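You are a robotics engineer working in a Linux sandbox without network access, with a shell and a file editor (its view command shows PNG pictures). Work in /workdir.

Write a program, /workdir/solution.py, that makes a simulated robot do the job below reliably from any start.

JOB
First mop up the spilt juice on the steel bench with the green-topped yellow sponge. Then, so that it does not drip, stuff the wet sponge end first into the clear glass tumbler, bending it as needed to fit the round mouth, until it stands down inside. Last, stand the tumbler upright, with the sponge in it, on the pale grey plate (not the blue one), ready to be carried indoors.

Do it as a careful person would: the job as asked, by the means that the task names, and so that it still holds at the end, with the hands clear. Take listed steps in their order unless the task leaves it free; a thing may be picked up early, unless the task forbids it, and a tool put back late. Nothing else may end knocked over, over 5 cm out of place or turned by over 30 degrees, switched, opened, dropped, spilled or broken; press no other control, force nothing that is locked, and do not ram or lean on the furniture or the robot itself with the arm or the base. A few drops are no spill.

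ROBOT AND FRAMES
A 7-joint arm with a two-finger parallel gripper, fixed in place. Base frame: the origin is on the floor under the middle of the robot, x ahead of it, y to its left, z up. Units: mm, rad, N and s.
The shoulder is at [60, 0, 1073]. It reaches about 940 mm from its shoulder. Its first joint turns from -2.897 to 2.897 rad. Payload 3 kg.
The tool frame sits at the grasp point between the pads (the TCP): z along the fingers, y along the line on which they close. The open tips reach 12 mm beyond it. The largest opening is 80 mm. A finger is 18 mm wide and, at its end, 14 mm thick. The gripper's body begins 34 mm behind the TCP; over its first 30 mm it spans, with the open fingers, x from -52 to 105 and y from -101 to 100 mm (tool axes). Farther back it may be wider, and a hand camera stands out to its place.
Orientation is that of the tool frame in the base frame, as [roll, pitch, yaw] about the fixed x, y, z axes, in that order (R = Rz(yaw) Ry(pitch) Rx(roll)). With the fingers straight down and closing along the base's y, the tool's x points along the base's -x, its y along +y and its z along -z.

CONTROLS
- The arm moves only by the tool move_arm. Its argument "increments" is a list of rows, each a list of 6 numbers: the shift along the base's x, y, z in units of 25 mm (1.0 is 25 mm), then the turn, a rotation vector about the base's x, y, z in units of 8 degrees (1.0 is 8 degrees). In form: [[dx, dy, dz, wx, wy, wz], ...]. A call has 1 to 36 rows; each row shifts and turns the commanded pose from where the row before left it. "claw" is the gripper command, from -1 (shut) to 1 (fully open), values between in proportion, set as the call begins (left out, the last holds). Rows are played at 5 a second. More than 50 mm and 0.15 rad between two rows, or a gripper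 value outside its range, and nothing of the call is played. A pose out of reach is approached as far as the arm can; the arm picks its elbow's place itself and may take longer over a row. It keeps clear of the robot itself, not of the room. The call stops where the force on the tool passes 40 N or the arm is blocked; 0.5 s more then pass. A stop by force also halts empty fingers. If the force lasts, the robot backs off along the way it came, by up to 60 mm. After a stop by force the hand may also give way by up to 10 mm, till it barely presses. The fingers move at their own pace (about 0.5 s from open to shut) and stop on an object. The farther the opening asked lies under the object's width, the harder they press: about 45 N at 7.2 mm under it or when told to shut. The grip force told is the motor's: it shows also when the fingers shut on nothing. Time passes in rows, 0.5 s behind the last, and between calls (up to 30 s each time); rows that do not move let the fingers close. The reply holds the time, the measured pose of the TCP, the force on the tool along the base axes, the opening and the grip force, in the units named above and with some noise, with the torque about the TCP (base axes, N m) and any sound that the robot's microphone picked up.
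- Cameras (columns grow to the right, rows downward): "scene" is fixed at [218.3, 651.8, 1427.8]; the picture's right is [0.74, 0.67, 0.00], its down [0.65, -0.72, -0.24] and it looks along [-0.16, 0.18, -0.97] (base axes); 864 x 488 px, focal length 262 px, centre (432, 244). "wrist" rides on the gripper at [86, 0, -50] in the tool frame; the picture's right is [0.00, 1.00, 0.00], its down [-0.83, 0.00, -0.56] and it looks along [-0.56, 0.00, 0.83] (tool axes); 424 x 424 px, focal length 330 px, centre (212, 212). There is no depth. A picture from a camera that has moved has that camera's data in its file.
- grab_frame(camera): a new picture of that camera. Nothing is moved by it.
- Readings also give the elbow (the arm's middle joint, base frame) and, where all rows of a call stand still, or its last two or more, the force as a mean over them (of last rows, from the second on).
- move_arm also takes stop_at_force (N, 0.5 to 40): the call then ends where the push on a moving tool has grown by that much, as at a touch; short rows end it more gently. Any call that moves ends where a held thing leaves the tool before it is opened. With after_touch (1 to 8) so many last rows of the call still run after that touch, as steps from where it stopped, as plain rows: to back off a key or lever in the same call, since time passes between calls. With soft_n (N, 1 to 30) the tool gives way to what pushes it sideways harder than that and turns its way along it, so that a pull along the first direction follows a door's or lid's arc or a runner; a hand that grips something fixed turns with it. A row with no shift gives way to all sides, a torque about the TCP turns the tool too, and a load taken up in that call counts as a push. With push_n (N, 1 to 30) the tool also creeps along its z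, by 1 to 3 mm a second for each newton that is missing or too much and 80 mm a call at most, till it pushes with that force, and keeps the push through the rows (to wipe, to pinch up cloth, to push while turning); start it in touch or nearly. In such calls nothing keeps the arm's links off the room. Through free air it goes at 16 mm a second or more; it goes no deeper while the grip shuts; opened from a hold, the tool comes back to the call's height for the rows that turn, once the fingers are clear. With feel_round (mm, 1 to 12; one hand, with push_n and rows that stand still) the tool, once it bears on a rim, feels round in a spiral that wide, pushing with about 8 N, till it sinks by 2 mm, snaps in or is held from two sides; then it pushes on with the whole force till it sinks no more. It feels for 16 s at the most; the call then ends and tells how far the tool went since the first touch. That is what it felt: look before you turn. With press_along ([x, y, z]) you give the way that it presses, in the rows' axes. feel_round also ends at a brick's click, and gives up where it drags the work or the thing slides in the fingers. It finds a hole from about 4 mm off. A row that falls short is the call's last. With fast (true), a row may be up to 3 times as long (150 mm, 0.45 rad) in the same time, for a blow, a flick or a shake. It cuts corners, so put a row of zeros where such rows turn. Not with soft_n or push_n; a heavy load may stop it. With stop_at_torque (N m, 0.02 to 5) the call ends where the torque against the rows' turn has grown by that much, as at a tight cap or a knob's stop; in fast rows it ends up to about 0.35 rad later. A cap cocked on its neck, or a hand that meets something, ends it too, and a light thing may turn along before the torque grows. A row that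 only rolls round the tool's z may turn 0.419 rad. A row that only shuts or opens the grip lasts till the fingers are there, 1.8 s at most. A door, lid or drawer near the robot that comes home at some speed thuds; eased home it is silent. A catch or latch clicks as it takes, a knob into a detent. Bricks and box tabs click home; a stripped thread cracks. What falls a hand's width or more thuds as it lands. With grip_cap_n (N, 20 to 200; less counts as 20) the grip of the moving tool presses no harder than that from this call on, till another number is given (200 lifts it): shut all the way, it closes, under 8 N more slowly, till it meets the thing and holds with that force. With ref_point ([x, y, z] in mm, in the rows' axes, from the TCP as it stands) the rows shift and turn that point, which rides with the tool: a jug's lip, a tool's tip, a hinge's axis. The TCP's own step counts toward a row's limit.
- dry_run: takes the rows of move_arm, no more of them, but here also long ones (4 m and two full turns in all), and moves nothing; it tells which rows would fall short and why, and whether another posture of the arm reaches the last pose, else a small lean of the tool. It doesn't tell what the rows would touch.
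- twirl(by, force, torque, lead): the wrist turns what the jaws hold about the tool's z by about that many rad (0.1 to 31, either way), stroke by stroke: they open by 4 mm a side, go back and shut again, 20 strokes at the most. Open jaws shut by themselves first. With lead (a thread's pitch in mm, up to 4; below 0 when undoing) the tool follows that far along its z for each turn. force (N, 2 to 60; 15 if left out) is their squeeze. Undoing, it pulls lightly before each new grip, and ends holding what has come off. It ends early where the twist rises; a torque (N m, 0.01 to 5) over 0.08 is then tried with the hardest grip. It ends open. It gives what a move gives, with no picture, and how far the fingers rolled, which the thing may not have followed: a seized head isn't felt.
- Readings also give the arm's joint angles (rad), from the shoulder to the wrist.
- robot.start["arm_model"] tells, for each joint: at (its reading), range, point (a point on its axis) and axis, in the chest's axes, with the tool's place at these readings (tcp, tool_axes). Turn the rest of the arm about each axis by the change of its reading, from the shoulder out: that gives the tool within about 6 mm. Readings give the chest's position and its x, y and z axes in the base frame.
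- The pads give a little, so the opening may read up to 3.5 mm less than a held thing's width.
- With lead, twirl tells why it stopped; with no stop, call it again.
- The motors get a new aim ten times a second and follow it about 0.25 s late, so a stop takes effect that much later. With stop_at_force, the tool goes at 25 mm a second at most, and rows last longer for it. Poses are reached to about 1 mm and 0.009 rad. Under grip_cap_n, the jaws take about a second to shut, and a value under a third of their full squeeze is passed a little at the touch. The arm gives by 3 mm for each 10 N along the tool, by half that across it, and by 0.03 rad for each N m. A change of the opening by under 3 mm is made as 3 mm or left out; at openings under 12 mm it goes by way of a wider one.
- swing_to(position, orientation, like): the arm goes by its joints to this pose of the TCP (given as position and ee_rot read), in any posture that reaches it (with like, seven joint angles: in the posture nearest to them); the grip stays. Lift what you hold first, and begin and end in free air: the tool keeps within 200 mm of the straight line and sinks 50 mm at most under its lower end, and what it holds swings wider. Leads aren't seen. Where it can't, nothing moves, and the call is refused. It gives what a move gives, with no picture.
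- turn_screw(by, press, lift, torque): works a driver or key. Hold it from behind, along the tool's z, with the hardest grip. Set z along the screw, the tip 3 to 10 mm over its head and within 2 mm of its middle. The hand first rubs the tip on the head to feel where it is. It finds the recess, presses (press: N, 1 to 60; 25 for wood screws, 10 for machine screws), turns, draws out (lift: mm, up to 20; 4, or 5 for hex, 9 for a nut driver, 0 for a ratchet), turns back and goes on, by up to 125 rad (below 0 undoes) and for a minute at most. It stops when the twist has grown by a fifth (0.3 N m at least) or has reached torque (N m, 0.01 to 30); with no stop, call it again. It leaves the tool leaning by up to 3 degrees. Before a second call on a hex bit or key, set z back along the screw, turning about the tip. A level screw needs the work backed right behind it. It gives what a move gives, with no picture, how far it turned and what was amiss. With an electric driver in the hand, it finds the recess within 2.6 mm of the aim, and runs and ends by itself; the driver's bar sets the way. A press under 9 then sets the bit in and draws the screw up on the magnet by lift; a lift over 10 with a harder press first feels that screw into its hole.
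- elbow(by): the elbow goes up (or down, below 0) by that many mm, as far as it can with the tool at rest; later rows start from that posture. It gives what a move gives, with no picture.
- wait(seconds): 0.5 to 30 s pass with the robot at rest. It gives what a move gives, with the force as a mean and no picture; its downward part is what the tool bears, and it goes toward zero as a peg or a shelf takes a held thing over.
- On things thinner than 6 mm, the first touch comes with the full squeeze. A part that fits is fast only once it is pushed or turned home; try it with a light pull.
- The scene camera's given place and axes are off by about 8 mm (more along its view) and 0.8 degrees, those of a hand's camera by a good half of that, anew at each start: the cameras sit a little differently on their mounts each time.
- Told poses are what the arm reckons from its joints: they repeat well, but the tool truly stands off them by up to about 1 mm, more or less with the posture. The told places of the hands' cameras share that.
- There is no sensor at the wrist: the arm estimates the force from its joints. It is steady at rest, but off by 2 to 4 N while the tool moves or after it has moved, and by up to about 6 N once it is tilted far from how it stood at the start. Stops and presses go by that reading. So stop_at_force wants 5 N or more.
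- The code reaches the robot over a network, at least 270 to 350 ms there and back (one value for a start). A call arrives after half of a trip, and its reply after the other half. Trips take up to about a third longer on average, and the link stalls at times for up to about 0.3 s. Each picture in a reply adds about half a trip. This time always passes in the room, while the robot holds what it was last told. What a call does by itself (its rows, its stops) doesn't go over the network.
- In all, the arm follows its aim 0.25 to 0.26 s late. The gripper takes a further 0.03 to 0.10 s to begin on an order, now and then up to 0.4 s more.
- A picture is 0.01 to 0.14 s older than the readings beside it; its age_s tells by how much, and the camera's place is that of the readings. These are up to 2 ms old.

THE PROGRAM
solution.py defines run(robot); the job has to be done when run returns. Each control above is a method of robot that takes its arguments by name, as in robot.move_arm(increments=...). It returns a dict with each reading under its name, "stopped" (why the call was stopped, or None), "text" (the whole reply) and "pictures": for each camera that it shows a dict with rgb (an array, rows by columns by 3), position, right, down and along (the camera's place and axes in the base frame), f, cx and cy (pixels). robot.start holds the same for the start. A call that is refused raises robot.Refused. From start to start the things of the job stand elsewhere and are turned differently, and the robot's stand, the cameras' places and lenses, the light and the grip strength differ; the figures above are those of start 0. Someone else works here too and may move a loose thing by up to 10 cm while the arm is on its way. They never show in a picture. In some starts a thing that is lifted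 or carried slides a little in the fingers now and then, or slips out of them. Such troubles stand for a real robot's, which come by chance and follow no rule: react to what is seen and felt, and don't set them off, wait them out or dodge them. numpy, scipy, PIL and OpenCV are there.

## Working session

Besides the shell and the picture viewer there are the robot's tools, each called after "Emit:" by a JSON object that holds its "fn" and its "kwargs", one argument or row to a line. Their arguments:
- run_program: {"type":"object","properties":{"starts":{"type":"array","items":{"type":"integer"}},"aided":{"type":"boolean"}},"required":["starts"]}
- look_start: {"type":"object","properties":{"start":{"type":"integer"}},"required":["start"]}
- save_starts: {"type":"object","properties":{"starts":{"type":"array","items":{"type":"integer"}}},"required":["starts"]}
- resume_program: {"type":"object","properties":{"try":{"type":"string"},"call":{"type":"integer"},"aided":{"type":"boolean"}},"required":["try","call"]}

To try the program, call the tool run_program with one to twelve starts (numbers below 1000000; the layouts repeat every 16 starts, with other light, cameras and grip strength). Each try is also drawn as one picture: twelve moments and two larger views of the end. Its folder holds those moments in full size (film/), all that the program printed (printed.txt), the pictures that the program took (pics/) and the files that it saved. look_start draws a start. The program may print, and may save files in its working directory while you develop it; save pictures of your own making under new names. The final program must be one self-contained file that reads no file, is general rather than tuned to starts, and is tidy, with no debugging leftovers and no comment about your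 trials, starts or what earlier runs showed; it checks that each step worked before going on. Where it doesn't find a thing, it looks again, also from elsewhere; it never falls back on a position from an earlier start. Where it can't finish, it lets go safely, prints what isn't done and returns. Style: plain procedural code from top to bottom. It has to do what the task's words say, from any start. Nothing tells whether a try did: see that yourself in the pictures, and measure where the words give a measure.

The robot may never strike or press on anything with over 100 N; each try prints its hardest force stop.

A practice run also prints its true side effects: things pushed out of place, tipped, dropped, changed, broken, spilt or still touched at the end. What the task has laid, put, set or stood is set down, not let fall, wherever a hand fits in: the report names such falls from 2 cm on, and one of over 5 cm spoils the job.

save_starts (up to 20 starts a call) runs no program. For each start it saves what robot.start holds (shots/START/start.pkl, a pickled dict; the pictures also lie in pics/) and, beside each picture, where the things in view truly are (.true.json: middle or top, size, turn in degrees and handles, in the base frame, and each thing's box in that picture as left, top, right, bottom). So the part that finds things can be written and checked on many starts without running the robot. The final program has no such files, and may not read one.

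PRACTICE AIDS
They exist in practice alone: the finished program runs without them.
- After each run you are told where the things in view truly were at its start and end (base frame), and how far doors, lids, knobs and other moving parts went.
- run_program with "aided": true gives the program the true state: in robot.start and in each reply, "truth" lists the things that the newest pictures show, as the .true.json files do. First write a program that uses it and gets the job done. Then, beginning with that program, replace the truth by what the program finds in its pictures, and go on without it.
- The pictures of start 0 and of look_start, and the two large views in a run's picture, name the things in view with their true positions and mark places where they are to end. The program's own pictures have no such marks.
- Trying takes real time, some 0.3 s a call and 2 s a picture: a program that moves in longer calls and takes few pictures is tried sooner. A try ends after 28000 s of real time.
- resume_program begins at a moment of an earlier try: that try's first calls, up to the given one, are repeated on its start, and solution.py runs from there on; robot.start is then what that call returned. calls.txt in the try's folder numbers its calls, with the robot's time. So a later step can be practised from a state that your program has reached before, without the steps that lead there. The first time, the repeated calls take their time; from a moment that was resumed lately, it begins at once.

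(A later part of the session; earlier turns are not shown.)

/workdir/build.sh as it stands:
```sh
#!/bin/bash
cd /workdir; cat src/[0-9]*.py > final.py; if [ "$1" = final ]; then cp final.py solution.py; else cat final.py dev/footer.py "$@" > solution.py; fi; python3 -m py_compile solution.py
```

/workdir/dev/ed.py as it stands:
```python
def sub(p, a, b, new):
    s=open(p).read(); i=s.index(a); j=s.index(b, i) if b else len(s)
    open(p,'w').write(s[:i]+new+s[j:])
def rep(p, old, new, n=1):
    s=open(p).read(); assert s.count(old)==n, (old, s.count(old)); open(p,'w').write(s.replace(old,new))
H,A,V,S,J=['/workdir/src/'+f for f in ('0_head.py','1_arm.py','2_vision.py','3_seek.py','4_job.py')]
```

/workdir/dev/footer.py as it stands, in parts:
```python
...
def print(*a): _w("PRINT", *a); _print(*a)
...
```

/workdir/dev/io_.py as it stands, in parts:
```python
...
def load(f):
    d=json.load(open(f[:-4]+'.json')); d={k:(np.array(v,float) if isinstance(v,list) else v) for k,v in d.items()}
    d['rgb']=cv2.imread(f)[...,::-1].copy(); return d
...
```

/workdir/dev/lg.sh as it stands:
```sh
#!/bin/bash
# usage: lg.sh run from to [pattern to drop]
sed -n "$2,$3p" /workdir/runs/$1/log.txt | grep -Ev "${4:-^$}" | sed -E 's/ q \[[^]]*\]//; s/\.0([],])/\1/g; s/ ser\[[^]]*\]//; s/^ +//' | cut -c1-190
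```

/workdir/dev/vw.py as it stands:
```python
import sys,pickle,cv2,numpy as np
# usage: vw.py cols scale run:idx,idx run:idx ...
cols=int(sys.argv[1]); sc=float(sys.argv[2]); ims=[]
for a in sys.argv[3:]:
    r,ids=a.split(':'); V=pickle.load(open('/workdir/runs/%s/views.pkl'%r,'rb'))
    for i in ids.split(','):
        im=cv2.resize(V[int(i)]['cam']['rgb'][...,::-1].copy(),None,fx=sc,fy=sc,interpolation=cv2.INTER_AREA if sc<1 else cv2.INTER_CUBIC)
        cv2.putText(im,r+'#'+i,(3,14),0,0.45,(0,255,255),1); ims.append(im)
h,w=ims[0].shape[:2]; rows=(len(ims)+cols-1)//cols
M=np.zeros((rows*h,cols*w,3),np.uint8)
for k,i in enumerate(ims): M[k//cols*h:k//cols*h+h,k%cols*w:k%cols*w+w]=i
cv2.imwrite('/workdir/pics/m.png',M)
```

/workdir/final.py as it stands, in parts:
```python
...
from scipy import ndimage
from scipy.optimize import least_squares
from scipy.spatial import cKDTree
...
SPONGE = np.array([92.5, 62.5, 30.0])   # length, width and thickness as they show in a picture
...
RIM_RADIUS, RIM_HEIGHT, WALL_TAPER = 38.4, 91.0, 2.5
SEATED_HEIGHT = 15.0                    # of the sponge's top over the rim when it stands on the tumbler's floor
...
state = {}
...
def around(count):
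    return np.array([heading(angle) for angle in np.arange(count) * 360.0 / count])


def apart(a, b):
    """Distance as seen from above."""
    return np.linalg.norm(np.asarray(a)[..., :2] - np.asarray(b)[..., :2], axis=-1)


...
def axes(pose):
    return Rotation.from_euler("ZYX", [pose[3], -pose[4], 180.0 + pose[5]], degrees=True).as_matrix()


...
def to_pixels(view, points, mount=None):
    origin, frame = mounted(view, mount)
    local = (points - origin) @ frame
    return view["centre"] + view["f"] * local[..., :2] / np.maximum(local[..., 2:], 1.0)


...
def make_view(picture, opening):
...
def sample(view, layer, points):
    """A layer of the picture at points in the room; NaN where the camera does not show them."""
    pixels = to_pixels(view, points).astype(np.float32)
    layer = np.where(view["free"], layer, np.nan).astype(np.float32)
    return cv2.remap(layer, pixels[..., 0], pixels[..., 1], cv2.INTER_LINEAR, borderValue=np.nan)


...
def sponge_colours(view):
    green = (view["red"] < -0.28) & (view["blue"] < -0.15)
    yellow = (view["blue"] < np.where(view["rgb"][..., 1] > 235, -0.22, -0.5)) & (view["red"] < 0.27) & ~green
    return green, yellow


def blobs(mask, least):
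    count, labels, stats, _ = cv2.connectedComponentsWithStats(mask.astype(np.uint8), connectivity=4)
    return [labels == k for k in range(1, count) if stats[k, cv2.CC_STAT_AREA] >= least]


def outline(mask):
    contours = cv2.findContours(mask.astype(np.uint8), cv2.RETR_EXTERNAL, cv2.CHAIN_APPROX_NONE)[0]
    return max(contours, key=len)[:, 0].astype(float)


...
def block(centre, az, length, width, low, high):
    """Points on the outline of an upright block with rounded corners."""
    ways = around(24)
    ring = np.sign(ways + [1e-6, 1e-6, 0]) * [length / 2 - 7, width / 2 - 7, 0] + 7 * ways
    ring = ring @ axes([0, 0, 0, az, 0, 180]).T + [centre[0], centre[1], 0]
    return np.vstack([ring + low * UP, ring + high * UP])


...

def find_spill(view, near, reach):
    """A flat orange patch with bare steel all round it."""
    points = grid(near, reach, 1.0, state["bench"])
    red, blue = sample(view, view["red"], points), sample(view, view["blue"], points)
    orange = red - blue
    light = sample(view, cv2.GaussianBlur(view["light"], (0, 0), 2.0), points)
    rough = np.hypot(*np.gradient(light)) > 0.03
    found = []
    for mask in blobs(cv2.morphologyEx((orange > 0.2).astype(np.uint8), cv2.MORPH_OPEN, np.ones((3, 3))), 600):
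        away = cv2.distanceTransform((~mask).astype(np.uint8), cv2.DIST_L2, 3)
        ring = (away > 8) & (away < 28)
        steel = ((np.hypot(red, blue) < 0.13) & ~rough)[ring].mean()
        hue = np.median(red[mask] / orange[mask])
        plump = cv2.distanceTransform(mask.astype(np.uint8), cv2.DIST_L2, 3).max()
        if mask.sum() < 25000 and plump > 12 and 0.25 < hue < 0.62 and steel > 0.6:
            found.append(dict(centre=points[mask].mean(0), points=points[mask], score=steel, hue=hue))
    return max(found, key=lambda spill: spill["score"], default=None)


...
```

```bash
cd /workdir && dev/lg.sh 014_start52 40 136 | cut -c1-170
```

```text
c18 look #8 spo[423, 507, 876] tum[298, 565, 906]
= find_spill view#8 {centre:[143.4, 478.2, 859.9], score:1.00, hue:0.46}
= plan_wipe  45.00
> locate t=32.7 (sponge)
c19 move_arm n=11 t=36.3 [363.6, 513.3, 1091.6] az-5 tl26 F [0.7, 1.4, -0.3] op 79.9 gf 0.1   
c20 look #9 spo[423, 507, 876] tum[298, 565, 906]
= find_sponge view#9 {centre:[423.7, 506.5, 874.9], az:38.40, size:[92.5, 62.5, 30], score:0.97}
> take_sponge t=36.3 
c21 move_arm n=13 t=40.2 [446, 523.5, 981.1] az38 tl0 F [0.1, 1.5, 1.4] op 79.9 gf 0.0   
c22 look #10 spo[423, 507, 876] tum[298, 565, 906]
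= find_sponge view#10 {centre:[424.1, 506, 874.9], az:38.59, size:[92.5, 62.5, 30], score:0.94}
= find_rim view#10 None
c23 move_arm n=28 t=47.2 [445.4, 523.6, 879.8] az38 tl-0 F [0.8, 0, 2.1] op 79.9 gf 0.1   
= lower_to  -1.12
c24 move_arm n=4 t=49.0 [445.4, 523.6, 880] az39 tl-0 F [0.7, -0.2, 1.7] op 46.2 gf 5.5   
> lay_sponge_on_spill t=49.0 
c25 move_arm n=16 t=53.0 [330.7, 500.7, 989.5] az-24 tl-0 F [1.8, 0.9, 0.2] op 46.2 gf 5.1   
FAULT drop sponge
c26 move_arm n=5 t=55.0 [330.2, 501.1, 989.9] az-24 tl-0 F [1.4, 0.7, -0.7] op 79.9 gf 0.0   
c27 move_arm n=4 t=56.8 [330.2, 501.1, 989.9] az-24 tl-0 F [1.2, 0.7, -0.8] op 45.1 gf 0.0   
PRINT Setback: the sponge slipped out of the fingers
> let_go t=56.8 
= plan_wipe  45.00
> locate t=56.8 (sponge)
c28 move_arm n=6 t=58.9 [282.8, 525.8, 1091.5] az-28 tl27 F [1.6, 1, -2.7] op 45.1 gf 0.0   
c29 look #11 spo[359, 400, 876] tum[298, 565, 906]
= find_sponge view#11 {centre:[360.2, 399.1, 874.9], az:88.59, size:[92.5, 62.5, 30], score:0.86}
c30 move_arm n=8 t=61.8 [339.4, 449, 1091.5] az-67 tl27 F [-0.9, 3.2, 0] op 45.1 gf 0.0   
c31 look #12 spo[359, 400, 876] tum[298, 565, 906]
= find_sponge view#12 {centre:[358.9, 399.3, 874.9], az:88.62, size:[92.5, 62.5, 30], score:0.83}
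> take_sponge t=61.8 
c32 move_arm n=11 t=65.3 [359, 399.2, 980.8] az-91 tl0 F [-0.1, 0.7, 2.3] op 79.9 gf 0.0   
c33 look #13 spo[359, 400, 876] tum[298, 565, 906]
= find_sponge view#13 {centre:[358.9, 399.9, 874.9], az:88.69, size:[92.5, 62.5, 30], score:0.76}
= find_rim view#13 None
c34 move_arm n=27 t=72.1 [358.3, 399, 881.2] az-92 tl-0 F [0.5, -0.2, 0.9] op 79.9 gf 0.0   
= lower_to  0.28
c35 move_arm n=4 t=73.9 [358.4, 398.9, 881.5] az-92 tl-0 F [0.5, -0.1, 1.4] op 46.2 gf 5.8   
> lay_sponge_on_spill t=73.9 
c36 move_arm n=20 t=78.7 [142.7, 475.1, 905.6] az-135 tl0 F [1.4, 0.8, 0.8] op 46.2 gf 5.3   
c37 move_arm n=9 t=81.3 [143.4, 474.4, 881.2] az-135 tl0 F [0.2, -0.2, 2.6] op 46.2 gf 5.6   
= lower_to  0.28
c38 move_arm n=4 t=83.1 [143.5, 474.4, 881.1] az-135 tl0 F [0.2, 0, 1.4] op 79.9 gf 0.0   
c39 move_arm n=5 t=84.9 [142.7, 474.2, 980.6] az-135 tl0 F [-0.5, 1.1, -1.5] op 79.9 gf 0.2   
> locate t=84.9 (sponge)
c40 move_arm n=9 t=87.5 [178.5, 519.9, 1076.4] az-130 tl26 F [-0.8, 1.1, -0.2] op 79.9 gf 0.0   
c41 look #14 spo[143, 475, 876] tum[298, 565, 906]
= find_sponge view#14 {centre:[143.9, 475.4, 874.9], az:45.35, size:[92.5, 62.5, 30], score:0.85}
> take_sponge t=87.5 
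c42 move_arm n=27 t=94.3 [121.4, 452.1, 983.8] az45 tl40 F [1.4, 0.6, -0.7] op 79.9 gf 0.2   
c43 look #15 spo[143, 475, 876] tum[298, 565, 906]
= find_sponge view#15 {centre:[144.4, 474.8, 874.9], az:45.41, size:[92.5, 62.5, 30], score:0.82}
= find_rim view#15 None
c44 move_arm n=28 t=101.3 [121.1, 452, 880.5] az45 tl40 F [2.1, 0, 1.4] op 79.9 gf 0.0   
= lower_to  -0.42
c45 move_arm n=4 t=103.1 [121, 451.9, 880.7] az45 tl40 F [1.9, -0.2, 2.3] op 46.2 gf 5.2   
c46 look #16 spo[144, 475, 876] tum[298, 565, 906]
= sponge_in_hand view#16 {tip:[59, -0.1, 56], along:[0.8, -0, 0.6], reach:81.23, skew:0.28, droop:0.00, width:64.35}
> mop t=103.1 
c47 move_arm n=36 t=111.6 [90.4, 453, 877.8] az45 tl37 F [4.3, -1.7, 2.2] op 46.2 gf 4.9   
c48 move_arm n=36 t=119.6 [133.4, 468.8, 878.7] az45 tl37 F [0.4, -1.5, 0] op 46.2 gf 4.9   
c49 move_arm n=17 t=123.8 [126.3, 417.8, 878.7] az45 tl37 F [2.7, 2.2, 1.5] op 46.2 gf 4.6   
c50 move_arm n=5 t=125.6 [126, 418, 908.1] az45 tl37 F [2.7, -0.9, -3.4] op 45.9 gf 4.6   
c51 move_arm n=21 t=130.6 [81.5, 530, 1093.2] az-40 tl5 F [1.8, -1.2, -1.2] op 45.9 gf 4.5   
c52 look #17 spo[99, 514, 1068] tum[298, 565, 906]
c53 move_arm n=4 t=132.7 [110.7, 505.4, 1092.8] az-40 tl5 F [-0.5, 0.8, -0.2] op 45.9 gf 5.0   
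c54 look #18 spo[128, 490, 1068] tum[298, 565, 906]
c55 move_arm n=5 t=134.9 [52.8, 554.4, 1093.2] az-40 tl5 F [1.7, 0.1, -0.2] op 45.9 gf 5.0   
c56 look #19 spo[70, 538, 1068] tum[298, 565, 906]
= juice_left  arr(5575, 3)
c57 move_arm n=22 t=140.6 [99.3, 430.8, 893.5] az45 tl37 F [1, 0.4, 0.6] op 45.9 gf 4.3   
c58 move_arm n=36 t=148.6 [74.4, 457, 878.8] az45 tl37 F [2.6, -2.6, 0.9] op 46.2 gf 5.2   
c59 move_arm n=36 t=156.6 [102.1, 467, 878.2] az45 tl37 F [1.1, -2.1, 1.3] op 46.2 gf 4.9   
c60 move_arm n=23 t=162.0 [100.1, 430.8, 878.8] az45 tl37 F [3, 0.4, -0.5] op 46.2 gf 4.7   
c61 move_arm n=5 t=163.8 [99.8, 430.9, 908.8] az45 tl37 F [1.6, -0.4, -1.6] op 45.9 gf 5.0   
c62 move_arm n=21 t=168.8 [81.1, 530.2, 1092.6] az-40 tl5 F [0.8, -0.6, -0.4] op 45.9 gf 4.2   
c63 look #20 spo[99, 514, 1068] tum[298, 565, 906]
c64 move_arm n=4 t=170.9 [111.4, 505.4, 1092.6] az-40 tl5 F [-0.6, 1.3, 0.4] op 45.9 gf 4.6   
c65 look #21 spo[129, 489, 1068] tum[298, 565, 906]
c66 move_arm n=5 t=173.2 [51.2, 554.6, 1092.2] az-40 tl5 F [1.1, -1.3, -1] op 45.9 gf 4.6   
c67 look #22 spo[69, 539, 1067] tum[298, 565, 906]
= juice_left  arr(5625, 3)
c68 move_arm n=22 t=178.9 [101.4, 430.4, 894.8] az45 tl37 F [2.5, -0.1, 0.4] op 45.9 gf 4.6   
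c69 move_arm n=36 t=186.9 [73.6, 456.2, 878.3] az45 tl37 F [4.3, -2.1, 1] op 46.2 gf 5.2   
c70 move_arm n=36 t=194.9 [102.3, 467.4, 878.1] az45 tl37 F [0.7, -2.5, 1.5] op 46.2 gf 4.7   
c71 move_arm n=23 t=200.3 [101.2, 429.9, 878.5] az45 tl37 F [3.5, 2.2, 0.7] op 46.2 gf 5.0   
c72 move_arm n=5 t=202.1 [100.8, 430.8, 907.8] az45 tl37 F [2.1, -1, -2] op 45.9 gf 5.1   
c73 move_arm n=21 t=207.1 [81.5, 528.7, 1093] az-40 tl5 F [0.1, -1.3, -0.4] op 45.9 gf 5.0   
c74 look #23 spo[99, 513, 1068] tum[298, 565, 906]
c75 move_arm n=4 t=209.2 [110.4, 504.3, 1093.3] az-40 tl5 F [-0.6, 2, 0.2] op 45.9 gf 4.7   
c76 look #24 spo[128, 489, 1069] tum[298, 565, 906]
c77 move_arm n=5 t=211.5 [52.1, 553.2, 1092.9] az-40 tl5 F [0.5, -1.3, 0.3] op 45.9 gf 4.3   
c78 look #25 spo[70, 538, 1068] tum[298, 565, 906]
= juice_left  arr(5695, 3)
PRINT Setback: juice is still on the bench
> let_go t=211.5 
> lay_sponge_on_spill t=211.5 
```

View /workdir/runs/014_start52/film.png

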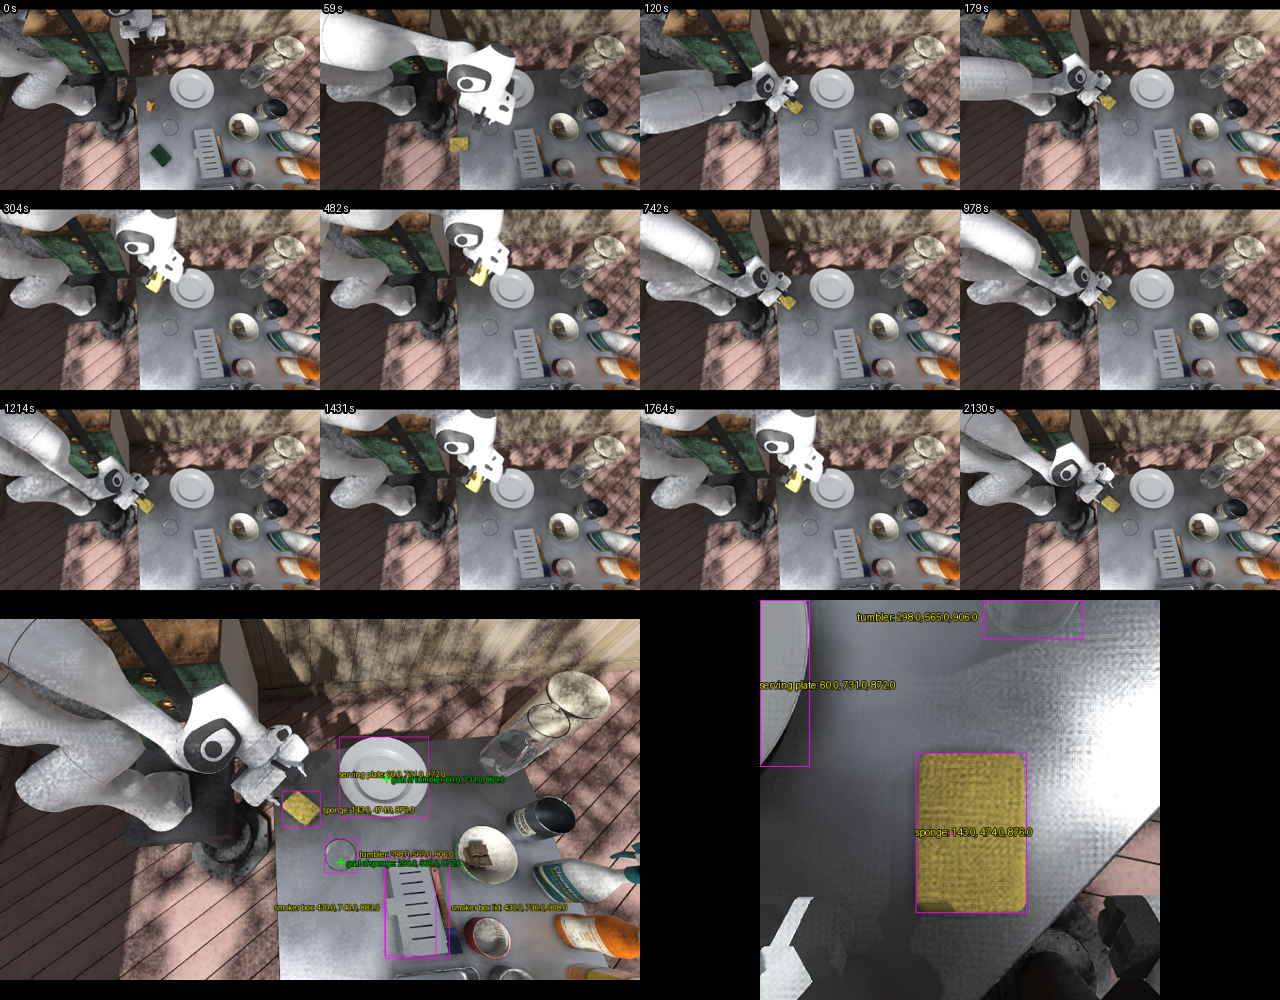

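```bash
cd /workdir && python3 dev/vw.py 4 0.75 014_start52:16,17,18,19 014_start50:11,12,13,14
```

```text
(no output)
```

View /workdir/pics/m.png

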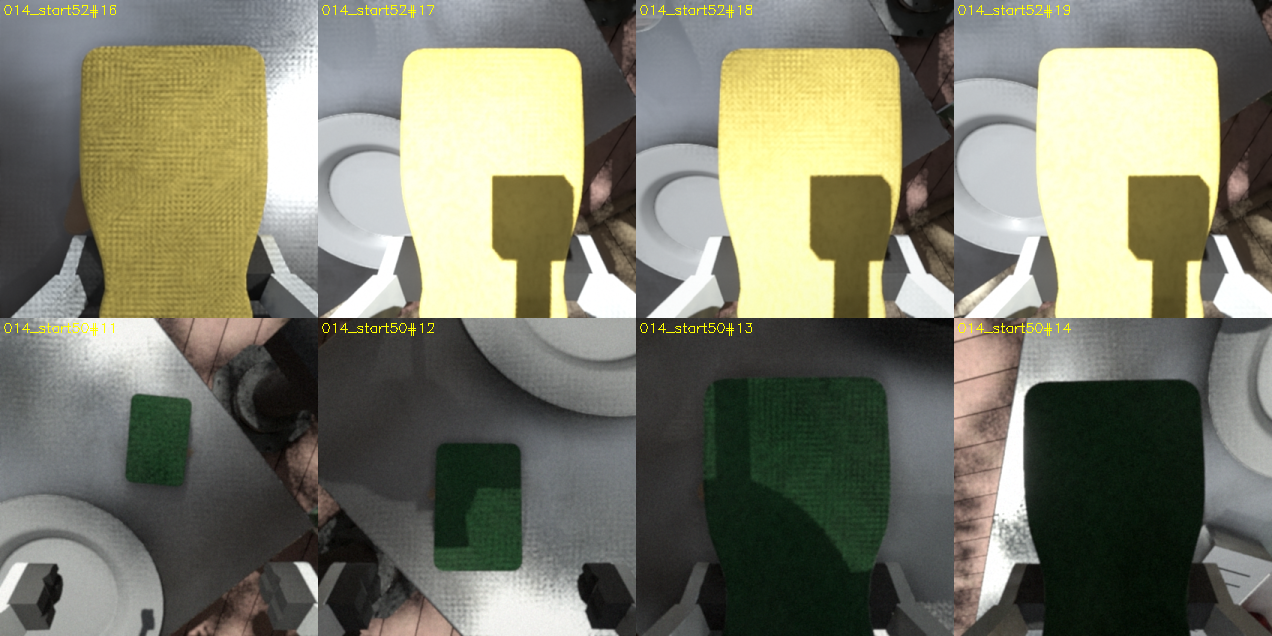

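```bash
cd /workdir && dev/lg.sh 014_start54 150 214 "find_rim" | cut -c1-170; echo; grep -n -A12 "> carry_to" runs/013_start22/log.txt | grep -E "move_arm|PRINT" | sed -E 's/ q \[[^]]*\]//' | cut -c1-190
```

```text
= find_plate view#28 {centre:[-9.5, 747.3, 884.1], score:0.90}
> locate t=173.7 (tumbler, 4.00)
c75 move_arm n=15 t=178.1 [345.1, 527.2, 1067.1] az29 tl27 F [2.7, -0.8, 3.7] op 16.1 gf 0.1   
c76 look #29 spo[367, 535, 920] tum[367, 534, 906]
c77 move_arm n=7 t=180.9 [310.3, 533.3, 1068.4] az0 tl27 F [2.1, -0.2, 1.5] op 16.1 gf 0.1   
c78 look #30 spo[367, 535, 920] tum[367, 534, 906]
= sponge_in_tumbler view#30 {top:[365.3, 535.9, 968.7], across:126.46}
> take_tumbler t=180.9 
c79 move_arm n=12 t=184.6 [391.2, 501.8, 1004.1] az36 tl0 F [3, 1.5, 2.6] op 16.1 gf 0.1   
c80 look #31 spo[367, 535, 920] tum[367, 534, 906]
= ring_clarity view#31 0.92
c81 move_arm n=19 t=189.7 [389.4, 501.8, 938.3] az36 tl0 F [1.6, -0.5, 6.1] op 15.8 gf 0.0   
= lower_to  1.22
c82 move_arm n=3 t=191.1 [389, 502.9, 936.8] az36 tl-0 F [1.8, -1.3, 5.2] op 15.8 gf 0.0   
c83 move_arm n=6 t=193.3 [389, 502.8, 937.5] az36 tl-0 F [2.3, -1.3, 4.8] op 4.7 gf 43.8   
= take_tumbler  (1, 0)
FAULT shift plate [70, -60]
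> carry_to_plate t=193.3 
c84 move_arm n=28 t=199.8 [59.9, 649.4, 977.8] az0 tl-0 F [3.4, 0.1, 1] op 4.7 gf 44.0   
c85 look #32 spo[60, 687, 958] tum[60, 686, 946] tilt1
= ring_clarity view#32 0.08
c86 move_arm n=12 t=202.7 [60, 650, 961] az0 tl-0 F [1.4, 0.4, 2.1] op 4.7 gf 44.4 stopped in row 8: the force on the tool changed by as much as was asked; the commanded 
c87 move_arm n=7 t=204.2 [59.6, 650.1, 960.9] az0 tl-0 F [0, -0.9, 0.8] op 4.7 gf 43.3 stopped in row 4: the force on the tool changed by as much as was asked; the comman
= lower_to  19.32
c88 move_arm n=27 t=210.4 [390.5, 502.9, 978.8] az36 tl-0 F [2.3, 2, -1] op 4.3 gf 44.1   
c89 move_arm n=13 t=213.8 [389.1, 503.4, 938.9] az37 tl0 F [1.3, 0.4, 5.7] op 4.3 gf 43.8   
= lower_to  2.90
c90 move_arm n=4 t=216.0 [389.3, 503.4, 939.5] az37 tl0 F [1.9, 1.6, 4] op 16.4 gf 0.1   
c91 move_arm n=7 t=218.2 [388.7, 502.6, 970.6] az37 tl-0 F [0.1, -0.3, 0.8] op 16.4 gf 0.0   
c92 move_arm n=4 t=219.8 [388.7, 502.6, 1005] az37 tl-0 F [1.1, -0.8, 2.1] op 16.4 gf 0.0   
PRINT Setback: the tumbler did not meet the plate's floor
> let_go t=219.8 
> locate t=219.8 (plate)
c93 move_arm n=15 t=223.6 [33.7, 640.6, 1201.3] az60 tl26 F [0, 0.5, 2.5] op 16.4 gf 0.1   
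c94 look #33 spo[363, 538, 920] tum[364, 537, 906]
= find_plate view#33 {centre:[-12, 747.3, 884.1], score:0.93}
c95 move_arm n=5 t=225.9 [-33.8, 698.3, 1201.1] az66 tl27 F [1.5, -2.4, 2.8] op 16.4 gf 0.0   
c96 look #34 spo[363, 538, 920] tum[364, 537, 906]
= find_plate view#34 {centre:[-9.5, 744.8, 884.1], score:0.94}
> locate t=225.9 (tumbler, 4.00)
c97 move_arm n=14 t=230.1 [312.4, 534.2, 1067.2] az0 tl27 F [1.5, -0.9, 1.4] op 16.4 gf 0.0   
c98 look #35 spo[363, 538, 920] tum[364, 537, 906]
= sponge_in_tumbler view#35 {top:[362, 539.2, 969.1], across:127.48}
> take_tumbler t=230.1 
c99 move_arm n=12 t=234.0 [387.7, 505.1, 1004.9] az38 tl-0 F [2.3, 0.7, 1.5] op 16.4 gf 0.0   
c100 look #36 spo[363, 538, 920] tum[364, 537, 906]
= ring_clarity view#36 0.90
c101 move_arm n=19 t=239.1 [387.5, 505.1, 937] az37 tl0 F [0.4, -0.4, 6.3] op 16.4 gf 0.0   
= lower_to  -0.08
c102 move_arm n=3 t=240.5 [386.3, 506.6, 937.4] az37 tl0 F [1.8, -0.5, 5.4] op 16.1 gf 0.1   
c103 move_arm n=6 t=242.7 [386.1, 506.7, 937.4] az38 tl0 F [0.4, -0.4, 6] op 4.3 gf 44.4   
= take_tumbler  (1, 0)
> carry_to_plate t=242.7 
c104 move_arm n=33 t=249.3 [7.3, 654.8, 978.6] az6 tl-0 F [1.6, -0.3, 2.8] op 0.0 gf 32.3 stopped in row 30: the held thing left the tool; the commanded pose is now the m
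PRINT Setback: the tumbler slipped out of the fingers
> let_go t=249.3 
c105 move_arm n=4 t=250.9 [6.8, 654.8, 1003.8] az5 tl-0 F [2.2, -0.6, 1.6] op 0.0 gf 32.2   
> locate t=250.9 (plate)
c106 move_arm n=12 t=254.2 [-53.3, 713.5, 1201] az35 tl27 F [1.9, -0.9, 1.2] op 0.0 gf 32.2   
c107 look #37 spo[22, 599, 912] tum[22, 586, 908] tilt68
= find_plate view#37 {centre:[-17, 764.8, 884.1], score:0.80}
> locate t=254.2 (tumbler, 4.00)

138- c72 move_arm n=32 t=173.9 [313.2, 510.7, 982.5] az-153 tl-0 F [-0.6, -1.5, 1.1] op 0.0 gf 24.4 stopped in row 9: the held thing left the tool; the commanded pose is now the measured one
139-PRINT Setback: the tumbler slipped out of the fingers
141- c73 move_arm n=4 t=175.5 [313.0, 510.5, 1004.2] az-153 tl0 F [-0.8, 1.1, -0.7] op 0.0 gf 24.3   
143- c74 move_arm n=32 t=182.8 [-51.2, 713.3, 1201.8] az35 tl27 F [-2.6, 0.6, -0.8] op 0.0 gf 23.9   
147- c76 move_arm n=14 t=187.1 [264.9, 534.5, 1068.1] az-26 tl27 F [0.5, 0.4, -0.5] op 0.0 gf 24.9   
164- c85 move_arm n=31 t=205.7 [364.2, 482.9, 985.3] az27 tl-0 F [-0.8, -2.1, -0.1] op 0.0 gf 24.3 stopped in row 5: the held thing left the tool; the commanded pose is now the measured one 
165-PRINT Setback: the tumbler slipped out of the fingers
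167- c86 move_arm n=4 t=207.3 [363.7, 482.5, 1004.1] az27 tl-0 F [-0.8, -1.4, 0.4] op 0.0 gf 24.4   
169- c87 move_arm n=17 t=211.6 [-27.3, 695.6, 1200.6] az65 tl27 F [-0.7, -1.2, 0.0] op 0.0 gf 24.0   
173- c89 move_arm n=15 t=216.0 [310.7, 484.4, 1068.2] az-3 tl27 F [-0.4, 1.4, 0.2] op 0.0 gf 24.1   
190- c98 move_arm n=32 t=233.7 [357.2, 484.4, 984.2] az28 tl-0 F [-3.7, -1.4, -0.3] op 0.0 gf 24.4 stopped in row 6: the held thing left the tool; the commanded pose is now the measured one 
191-PRINT Setback: the tumbler slipped out of the fingers
193- c99 move_arm n=4 t=235.3 [356.9, 484.5, 1004.1] az28 tl-0 F [-1.4, -1.3, -0.2] op 0.0 gf 24.3   
195- c100 move_arm n=17 t=239.6 [-29.3, 696.2, 1200.9] az65 tl27 F [-1.5, 0.3, 0.0] op 0.0 gf 24.2   
199- c102 move_arm n=15 t=244.1 [303.0, 486.1, 1068.7] az-2 tl27 F [-1.0, 1.9, 0.8] op 0.0 gf 24.0   
213- c109 move_arm n=31 t=263.3 [-4.5, 707.0, 983.6] az6 tl-0 F [-0.1, -1.8, -1.6] op 4.7 gf 30.9   
216- c111 move_arm n=12 t=267.1 [-4.2, 707.3, 949.4] az6 tl-0 F [-1.2, -3.1, 3.8] op 4.7 gf 31.1   
218- c112 move_arm n=4 t=269.2 [-3.9, 707.0, 950.2] az6 tl-0 F [-3.0, -1.5, 1.8] op 15.5 gf 0.0   
219- c113 move_arm n=7 t=271.4 [-4.0, 707.2, 981.8] az5 tl-0 F [-0.6, -0.2, 0.0] op 15.8 gf 0.1   
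220- c114 move_arm n=3 t=272.9 [-4.3, 707.4, 1004.9] az5 tl-0 F [-2.3, 0.7, -1.9] op 15.8 gf 0.0   
222- c115 move_arm n=11 t=276.0 [-52.2, 713.2, 1200.8] az35 tl27 F [-0.3, 0.6, -1.3] op 15.8 gf 0.0   
```

View /workdir/runs/014_start54/film.png

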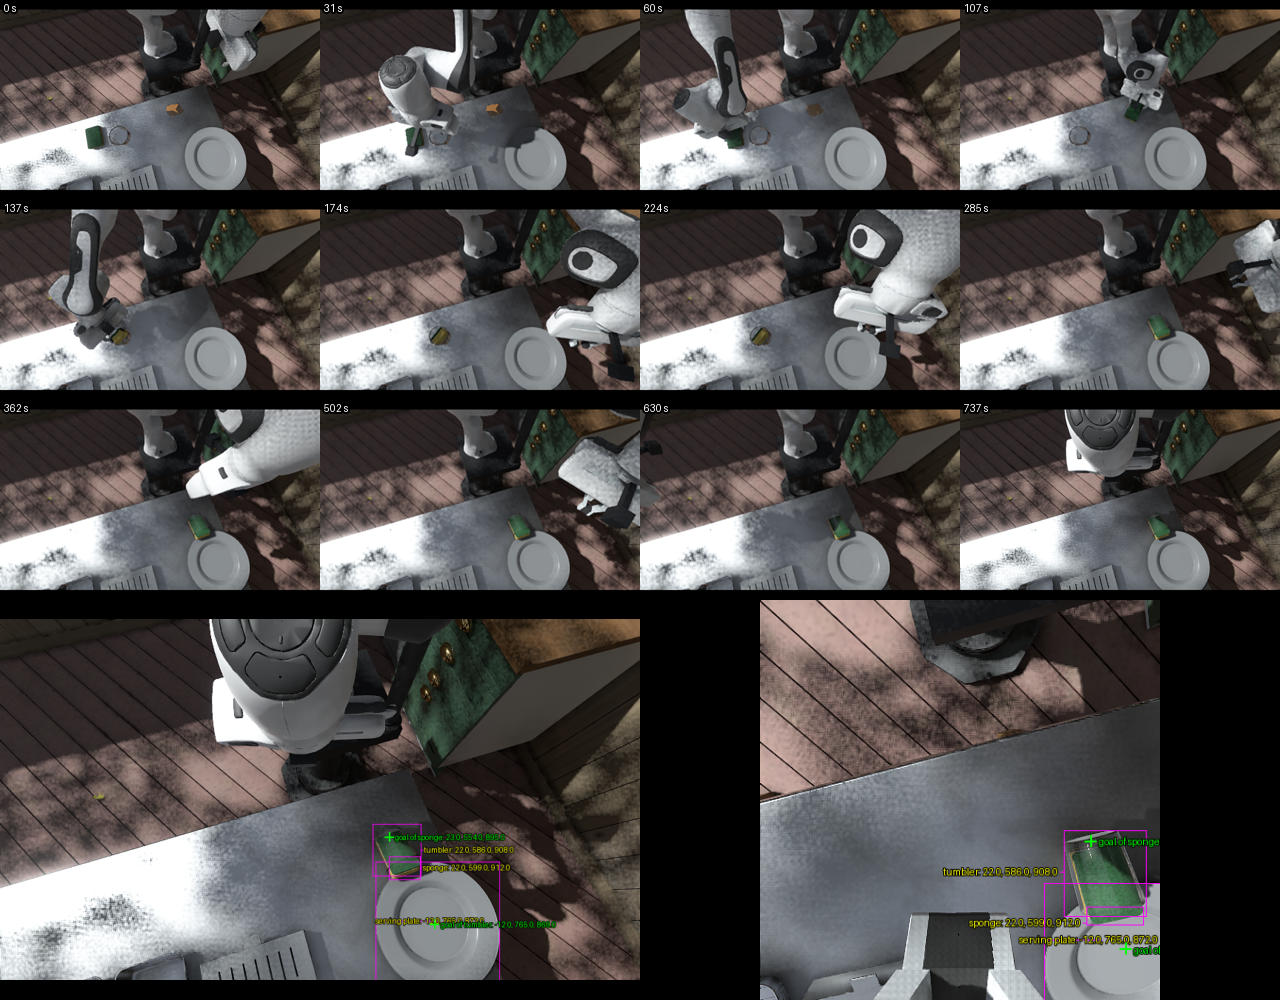

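```bash
cd /workdir && dev/lg.sh 014_start50 96 121 | cut -c1-150; python3 - <<'E'
import pickle
for r in (48,49,51,54,55):
    V=pickle.load(open('runs/014_start%d/views.pkl'%r,'rb'))
    last=None
    for i,v in enumerate(V):
        t=v['truth'].get('tumbler')
        if t and t.get('tilt') and t['tilt']>2 and (last is None or t['centre']!=last):
            last=t['centre']; print(r,i,{k:t[k] for k in t if k!='box'}, v['truth'].get('serving plate',{}).get('centre'), v['truth'].get('sponge',{}).get('centre'))
E
```

```text
> let_go t=128.1 
> locate t=128.1 (tumbler, 4.00)
c51 move_arm n=14 t=131.7 [343.1, 637.8, 1068] az-28 tl27 F [1.2, 0, -1.1] op 45.1 gf 0.1   
c52 look #18 spo[283, 698, 876] tum[393, 611, 906]
= find_rim view#18 {centre:[392.6, 610.2, 950.9], radius:38.25, score:0.91}
= sponge_in_tumbler view#18 None
= plan_wipe  135.00
> locate t=131.7 (sponge)
c53 move_arm n=3 t=134.0 [349.6, 633.9, 1091.5] az-29 tl26 F [0, 0.7, -1.5] op 45.1 gf 0.1   
c54 look #19 spo[283, 698, 876] tum[393, 611, 906]
= find_sponge view#19 None
c55 move_arm n=7 t=136.7 [342.6, 607.2, 1190.6] az1 tl27 F [0.7, 0.6, -1.7] op 45.1 gf 0.1   
c56 look #20 spo[283, 698, 876] tum[393, 611, 906]
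= find_sponge view#20 {centre:[279.5, 702.6, 874.9], az:97.79, size:[92.5, 62.5, 30], score:0.38}
c57 move_arm n=8 t=139.7 [226.3, 689.8, 1091.9] az13 tl27 F [0.8, 0.5, 0.6] op 45.1 gf 0.0   
c58 look #21 spo[283, 698, 876] tum[393, 611, 906]
= find_sponge view#21 {centre:[282.1, 699.3, 874.9], az:98.10, size:[92.5, 62.5, 30], score:0.84}
> take_sponge t=139.7 
c59 move_arm n=19 t=144.8 [282.6, 700.5, 981.6] az-82 tl-0 F [-0.9, -1.3, -0.8] op 79.9 gf 0.0   
c60 look #22 spo[283, 698, 876] tum[393, 611, 906]
= find_sponge view#22 {centre:[281, 697.3, 874.9], az:97.59, size:[92.5, 62.5, 30], score:0.78}
= find_rim view#22 None
c61 move_arm n=28 t=150.2 [283.2, 700.3, 919.5] az-82 tl-0 F [-0.1, -0.9, 1.5] op 79.9 gf 0.1 stopped in row 20: the force on the tool changed by as m
c62 move_arm n=12 t=152.0 [283.3, 700.6, 919.2] az-82 tl-0 F [0.1, -0.6, 1.9] op 79.9 gf 0.0 stopped in row 5: the force on the tool changed by as muc
= lower_to  38.26
PRINT Setback: the hand met something over the sponge
48 33 {'name': 'tumbler', 'centre': [23.0, 714.0, 919.0], 'size': [80.0, 78.0, 92.0], 'yaw': -98.0, 'tilt': 14, 'foot_top_z': [862.0, 975.0]} [8.0, 771.0, 872.0] [22.0, 718.0, 932.0]
49 37 {'name': 'tumbler', 'centre': [225.0, 673.0, 928.0], 'size': [80.0, 78.0, 92.0], 'yaw': -65.0, 'tilt': 8, 'foot_top_z': [874.0, 981.0]} [147.0, 737.0, 872.0] [224.0, 675.0, 941.0]
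49 67 {'name': 'tumbler', 'centre': [147.0, 733.0, 962.0], 'size': [80.0, 78.0, 92.0], 'yaw': -58.0, 'tilt': 7, 'foot_top_z': [910.0, 1014.0]} [147.0, 737.0, 872.0] [146.0, 734.0, 969.0]
51 40 {'name': 'tumbler', 'centre': [85.0, 858.0, 928.0], 'size': [80.0, 78.0, 92.0], 'yaw': 19.0, 'tilt': 8, 'foot_top_z': [875.0, 981.0]} [77.0, 857.0, 872.0] [83.0, 859.0, 941.0]
54 37 {'name': 'tumbler', 'centre': [22.0, 586.0, 908.0], 'size': [80.0, 78.0, 92.0], 'yaw': 15.0, 'tilt': 68, 'foot_top_z': [840.0, 975.0]} [-12.0, 765.0, 872.0] [22.0, 599.0, 912.0]
55 33 {'name': 'tumbler', 'centre': [95.0, 510.0, 898.0], 'size': [80.0, 78.0, 92.0], 'yaw': -171.0, 'tilt': 87, 'foot_top_z': [847.0, 948.0]} [43.0, 746.0, 872.0] [97.0, 496.0, 898.0]
```

```bash
cd /workdir && python3 dev/vw.py 4 0.75 014_start48:33,34 014_start49:37,67 014_start51:40 014_start54:38,39 014_start55:33,34,35 014_start50:20,22
```

```text
(no output)
```

View /workdir/pics/m.png

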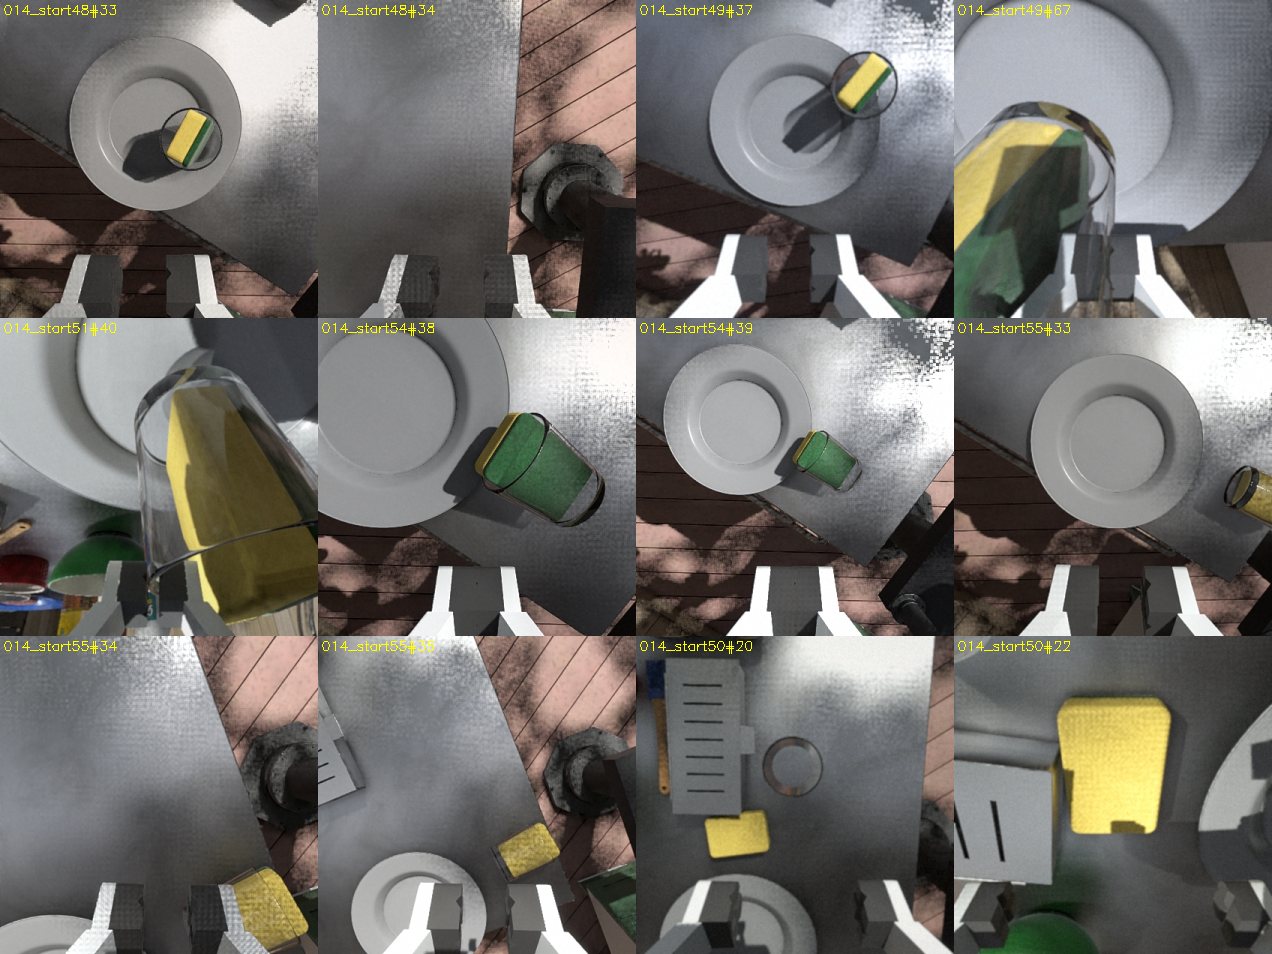

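```bash
cd /workdir && python3 - <<'E'
import pickle,glob,json,numpy as np
s=pickle.load(open('shots/0/start.pkl','rb')); print(np.round(s['arm_model']['range'],2).tolist())
for d in sorted(glob.glob('runs/01[1-4]_*')):
    n=int(d.split('start')[1]); T={}
    for f in glob.glob('shots/%d/**/*.true.json'%(n%16),recursive=True):
        j=json.load(open(f)); j=j if isinstance(j,list) else j.get('things',j)
        for t in j: T[t['name']]=t.get('centre')
    V=pickle.load(open(d+'/views.pkl','rb')); out=[]
    for k in ('sponge','tumbler','serving plate'):
        p=[v['truth'][k]['centre'] for v in V[:10] if k in v['truth']]
        if p and T.get(k): out.append(max(np.linalg.norm(np.array(q)-T[k]) for q in p))
    if max(out)>3: print(d,np.round(out))
print(json.dumps(pickle.load(open('runs/014_start54/views.pkl','rb'))[38]['truth']))
E
```

```text
[[-2.86, 2.86], [-1.73, 1.73], [-2.86, 2.86], [0.1, 3.04], [-2.86, 2.86], [-0.58, 3.12], [-3.65, 2.08]]
{"sponge": {"name": "sponge", "centre": [22.0, 599.0, 912.0], "corners": [[50.0, 646.0, 912.0], [-10.0, 644.0, 915.0], [-6.0, 552.0, 910.0], [52.0, 554.0, 908.0]], "top_z": 942.0}, "glass": {"name": "glass", "top": [23.0, 554.0, 895.0], "size": [49.0, 49.0], "yaw": 15.0}, "tumbler": {"name": "tumbler", "centre": [22.0, 586.0, 908.0], "size": [80.0, 78.0, 92.0], "yaw": 15.0, "tilt": 68, "foot_top_z": [840.0, 975.0]}, "serving plate": {"name": "serving plate", "centre": [-12.0, 765.0, 872.0], "size": [270.0, 266.0, 25.0], "yaw": 2.0, "tilt": 0, "foot_top_z": [860.0, 885.0]}}
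```

```bash
cd /workdir && cat dev/t10.py | head -30; python3 - <<'E'
import sys; sys.path.insert(0,'dev')
from ed import *
rep(V,'''def find_spill(view''','''def fit_loose_sponge(views, near):
    """The sponge in any attitude, from its silhouettes: centre, and axes along its width, thickness and length."""
    ways, extents = around(32)[:, :2], []
    for view in views:
        coloured = cv2.morphologyEx(np.logical_or(*sponge_colours(view)).astype(np.uint8), cv2.MORPH_OPEN, np.ones((3, 3)))
        edges = [outline(patch) for patch in blobs(cv2.morphologyEx(coloured, cv2.MORPH_CLOSE, np.ones((9, 9))), 1500)]
        if not edges:
            raise RuntimeError("the sponge is not to be seen")
        extents.append((min(edges, key=lambda edge: apart(edge.mean(0), to_pixels(view, near))) @ ways.T).max(0))
    shape = block([0, 0], 0, SPONGE[1], SPONGE[2], -SPONGE[0] / 2, SPONGE[0] / 2)

    def misfit(x):
        points = x[:3] + shape @ cv2.Rodrigues(x[3:])[0].T
        return np.concatenate([(to_pixels(view, points) @ ways.T).max(0) - extent for view, extent in zip(views, extents)])

    starts = Rotation.from_euler("ZXZ", list(itertools.product((0, 45, 90, 135), (10, 80), (0, 90))), degrees=True)
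    fits = [least_squares(misfit, np.r_[near, start], x_scale=[50, 50, 50, 1, 1, 1], loss="soft_l1", max_nfev=30)
            for start in starts.as_rotvec()]
    best = min(fits, key=lambda fit: fit.cost).x
    return best[:3], cv2.Rodrigues(best[3:])[0]


def fit_loose_rim(views, centre, frame):
    """The rim in any attitude, as the dark ring nearest to a guess: how clear it is, its centre and its axes."""
    lines = [np.minimum(cv2.morphologyEx(cv2.GaussianBlur(view["light"], (0, 0), 1.0), cv2.MORPH_BLACKHAT, np.ones((9, 9))), 0.25)
             for view in views]
    ring, x = RIM_RADIUS * around(90)[None], np.zeros(5)

    def placed(x):
        return centre + frame @ x[:3], frame @ cv2.Rodrigues(np.r_[x[3:] / RIM_RADIUS, 0.0])[0]

    def faintness(x, layers):
        middle, turn = placed(x)
        return x @ x / 2000 - 4 * np.mean([np.nan_to_num(sample(view, layer, middle + ring @ turn.T)) for view, layer in zip(views, layers)])

    for blur in (4.0, 2.0, 0.7):
        layers = [cv2.GaussianBlur(line, (0, 0), blur) for line in lines]
        fit = minimize(faintness, x, (layers,), "Nelder-Mead", options=dict(initial_simplex=x + np.vstack([np.zeros(5), blur * np.eye(5)]), xatol=0.1))
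        x = fit.x
    return (-fit.fun, *placed(x))


def find_spill(view''')
rep(H,'import least_squares','import least_squares, minimize')
E
./build.sh; cat > dev/t13.py <<'E'
import sys,pickle,time,numpy as np,cv2
sys.path.insert(0,'/workdir')
import final as F
from final import *
np.set_printoptions(precision=2,suppress=True)
def test(run,ids=None,after=0,draw=None):
    V=pickle.load(open('/workdir/runs/%s/views.pkl'%run,'rb'))
    if ids is None:
        ids=[];seen=[]
        for i in range(after,len(V)):
            t=V[i]['truth'].get('sponge')
            if not t: continue
            state.update(V[i]['state']); v=make_view(V[i]['cam'],V[i]['opening'])
            p=to_pixels(v,np.array(t['centre']))
            if 70<p[0]<350 and 70<p[1]<235 and all(np.linalg.norm(v['origin']-s)>60 for s in seen): ids.append(i); seen.append(v['origin'])
        ids=ids[:3]
    state.update(V[ids[0]]['state'])
    views=[make_view(V[i]['cam'],V[i]['opening']) for i in ids]
    T=V[ids[0]]['truth']; near=np.array(T['sponge']['centre'])+[10,-8,-15]
    t0=time.time()
    c,R=fit_loose_sponge(views,near)
    res=[]
    for s in (1,-1):
        fr=R*[1,s,s]
        res.append(fit_loose_rim(views,c+fr[:,2]*(SPONGE[0]/2-SEATED_HEIGHT),fr))
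    sc,m,fr=max(res,key=lambda r:r[0])
    print(run,ids,'sponge err',c-T['sponge']['centre'],'scores',np.array([r[0] for r in res]),'centre err',m-45*fr[:,2]-T['tumbler']['centre'],'tilt %.1f/%s (sponge %.1f)'%(np.degrees(np.arccos(fr[2,2])),T['tumbler'].get('tilt'),np.degrees(np.arccos(abs(R[2,2])))),'%.1fs'%(time.time()-t0))
    ims=[]
    for v in views:
        im=v['rgb'][...,::-1].copy()
        for (s_,m_,f_),col in zip(res,((0,0,255),(255,0,0))):
            for p in to_pixels(v,m_+RIM_RADIUS*around(30)@f_.T): cv2.circle(im,tuple(np.round(p).astype(int)),1,col,-1)
        ims.append(im[:300])
    return np.hstack(ims+[ims[0]*0]*(3-len(ims)))
if __name__=='__main__':
    M=[test('014_start48',after=33),test('014_start49',after=37),test('014_start54',after=37),test('014_start55',after=33)]
    cv2.imwrite('/workdir/pics/m.png',np.vstack(M))
E
python3 dev/t13.py
```

```text
import sys,pickle,time,numpy as np,cv2
sys.path.insert(0,'/workdir'); import final as F
name=sys.argv[1]
for a in sys.argv[2:]:
    r,ids=a.split(':'); V=pickle.load(open('/workdir/runs/%s/views.pkl'%r,'rb'))
    for i in map(int,ids.split(',')):
        v=V[i]; F.state.update(v['state']); view=F.make_view(v['cam'],v['opening'])
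        c=F.state[name]+F.UP; R=38.9 if name=='rim' else 133
        print(r,i,'true %.2f'%F.ring_clarity(view,c,R),*['| %d: '%d+' '.join('%.2f'%F.ring_clarity(view,c+d*F.heading(F.state['pose'][3]+k),R) for k in (0,90,180,270)) for d in (14,25,40,70)])
014_start48 [33] sponge err [3.35 7.68 2.44] scores [0.84 0.55] centre err [1.48 7.77 0.93] tilt 5.2/14 (sponge 7.6) 0.3s
014_start49 [37, 44, 56] sponge err [4.82 6.71 2.16] scores [0.78 0.34] centre err [3.72 2.28 0.09] tilt 11.5/8 (sponge 12.3) 0.5s
014_start54 [37, 38, 39] sponge err [-1.06 -1.1  -5.68] scores [0.32 0.63] centre err [-1.5  -2.87  1.57] tilt 71.9/68 (sponge 63.5) 0.6s
014_start55 [36, 40, 43] sponge err [ 0.94 -0.63  1.42] scores [0.41 0.2 ] centre err [ 3.31 -8.63 -1.57] tilt 75.5/87 (sponge 78.2) 0.6s
```

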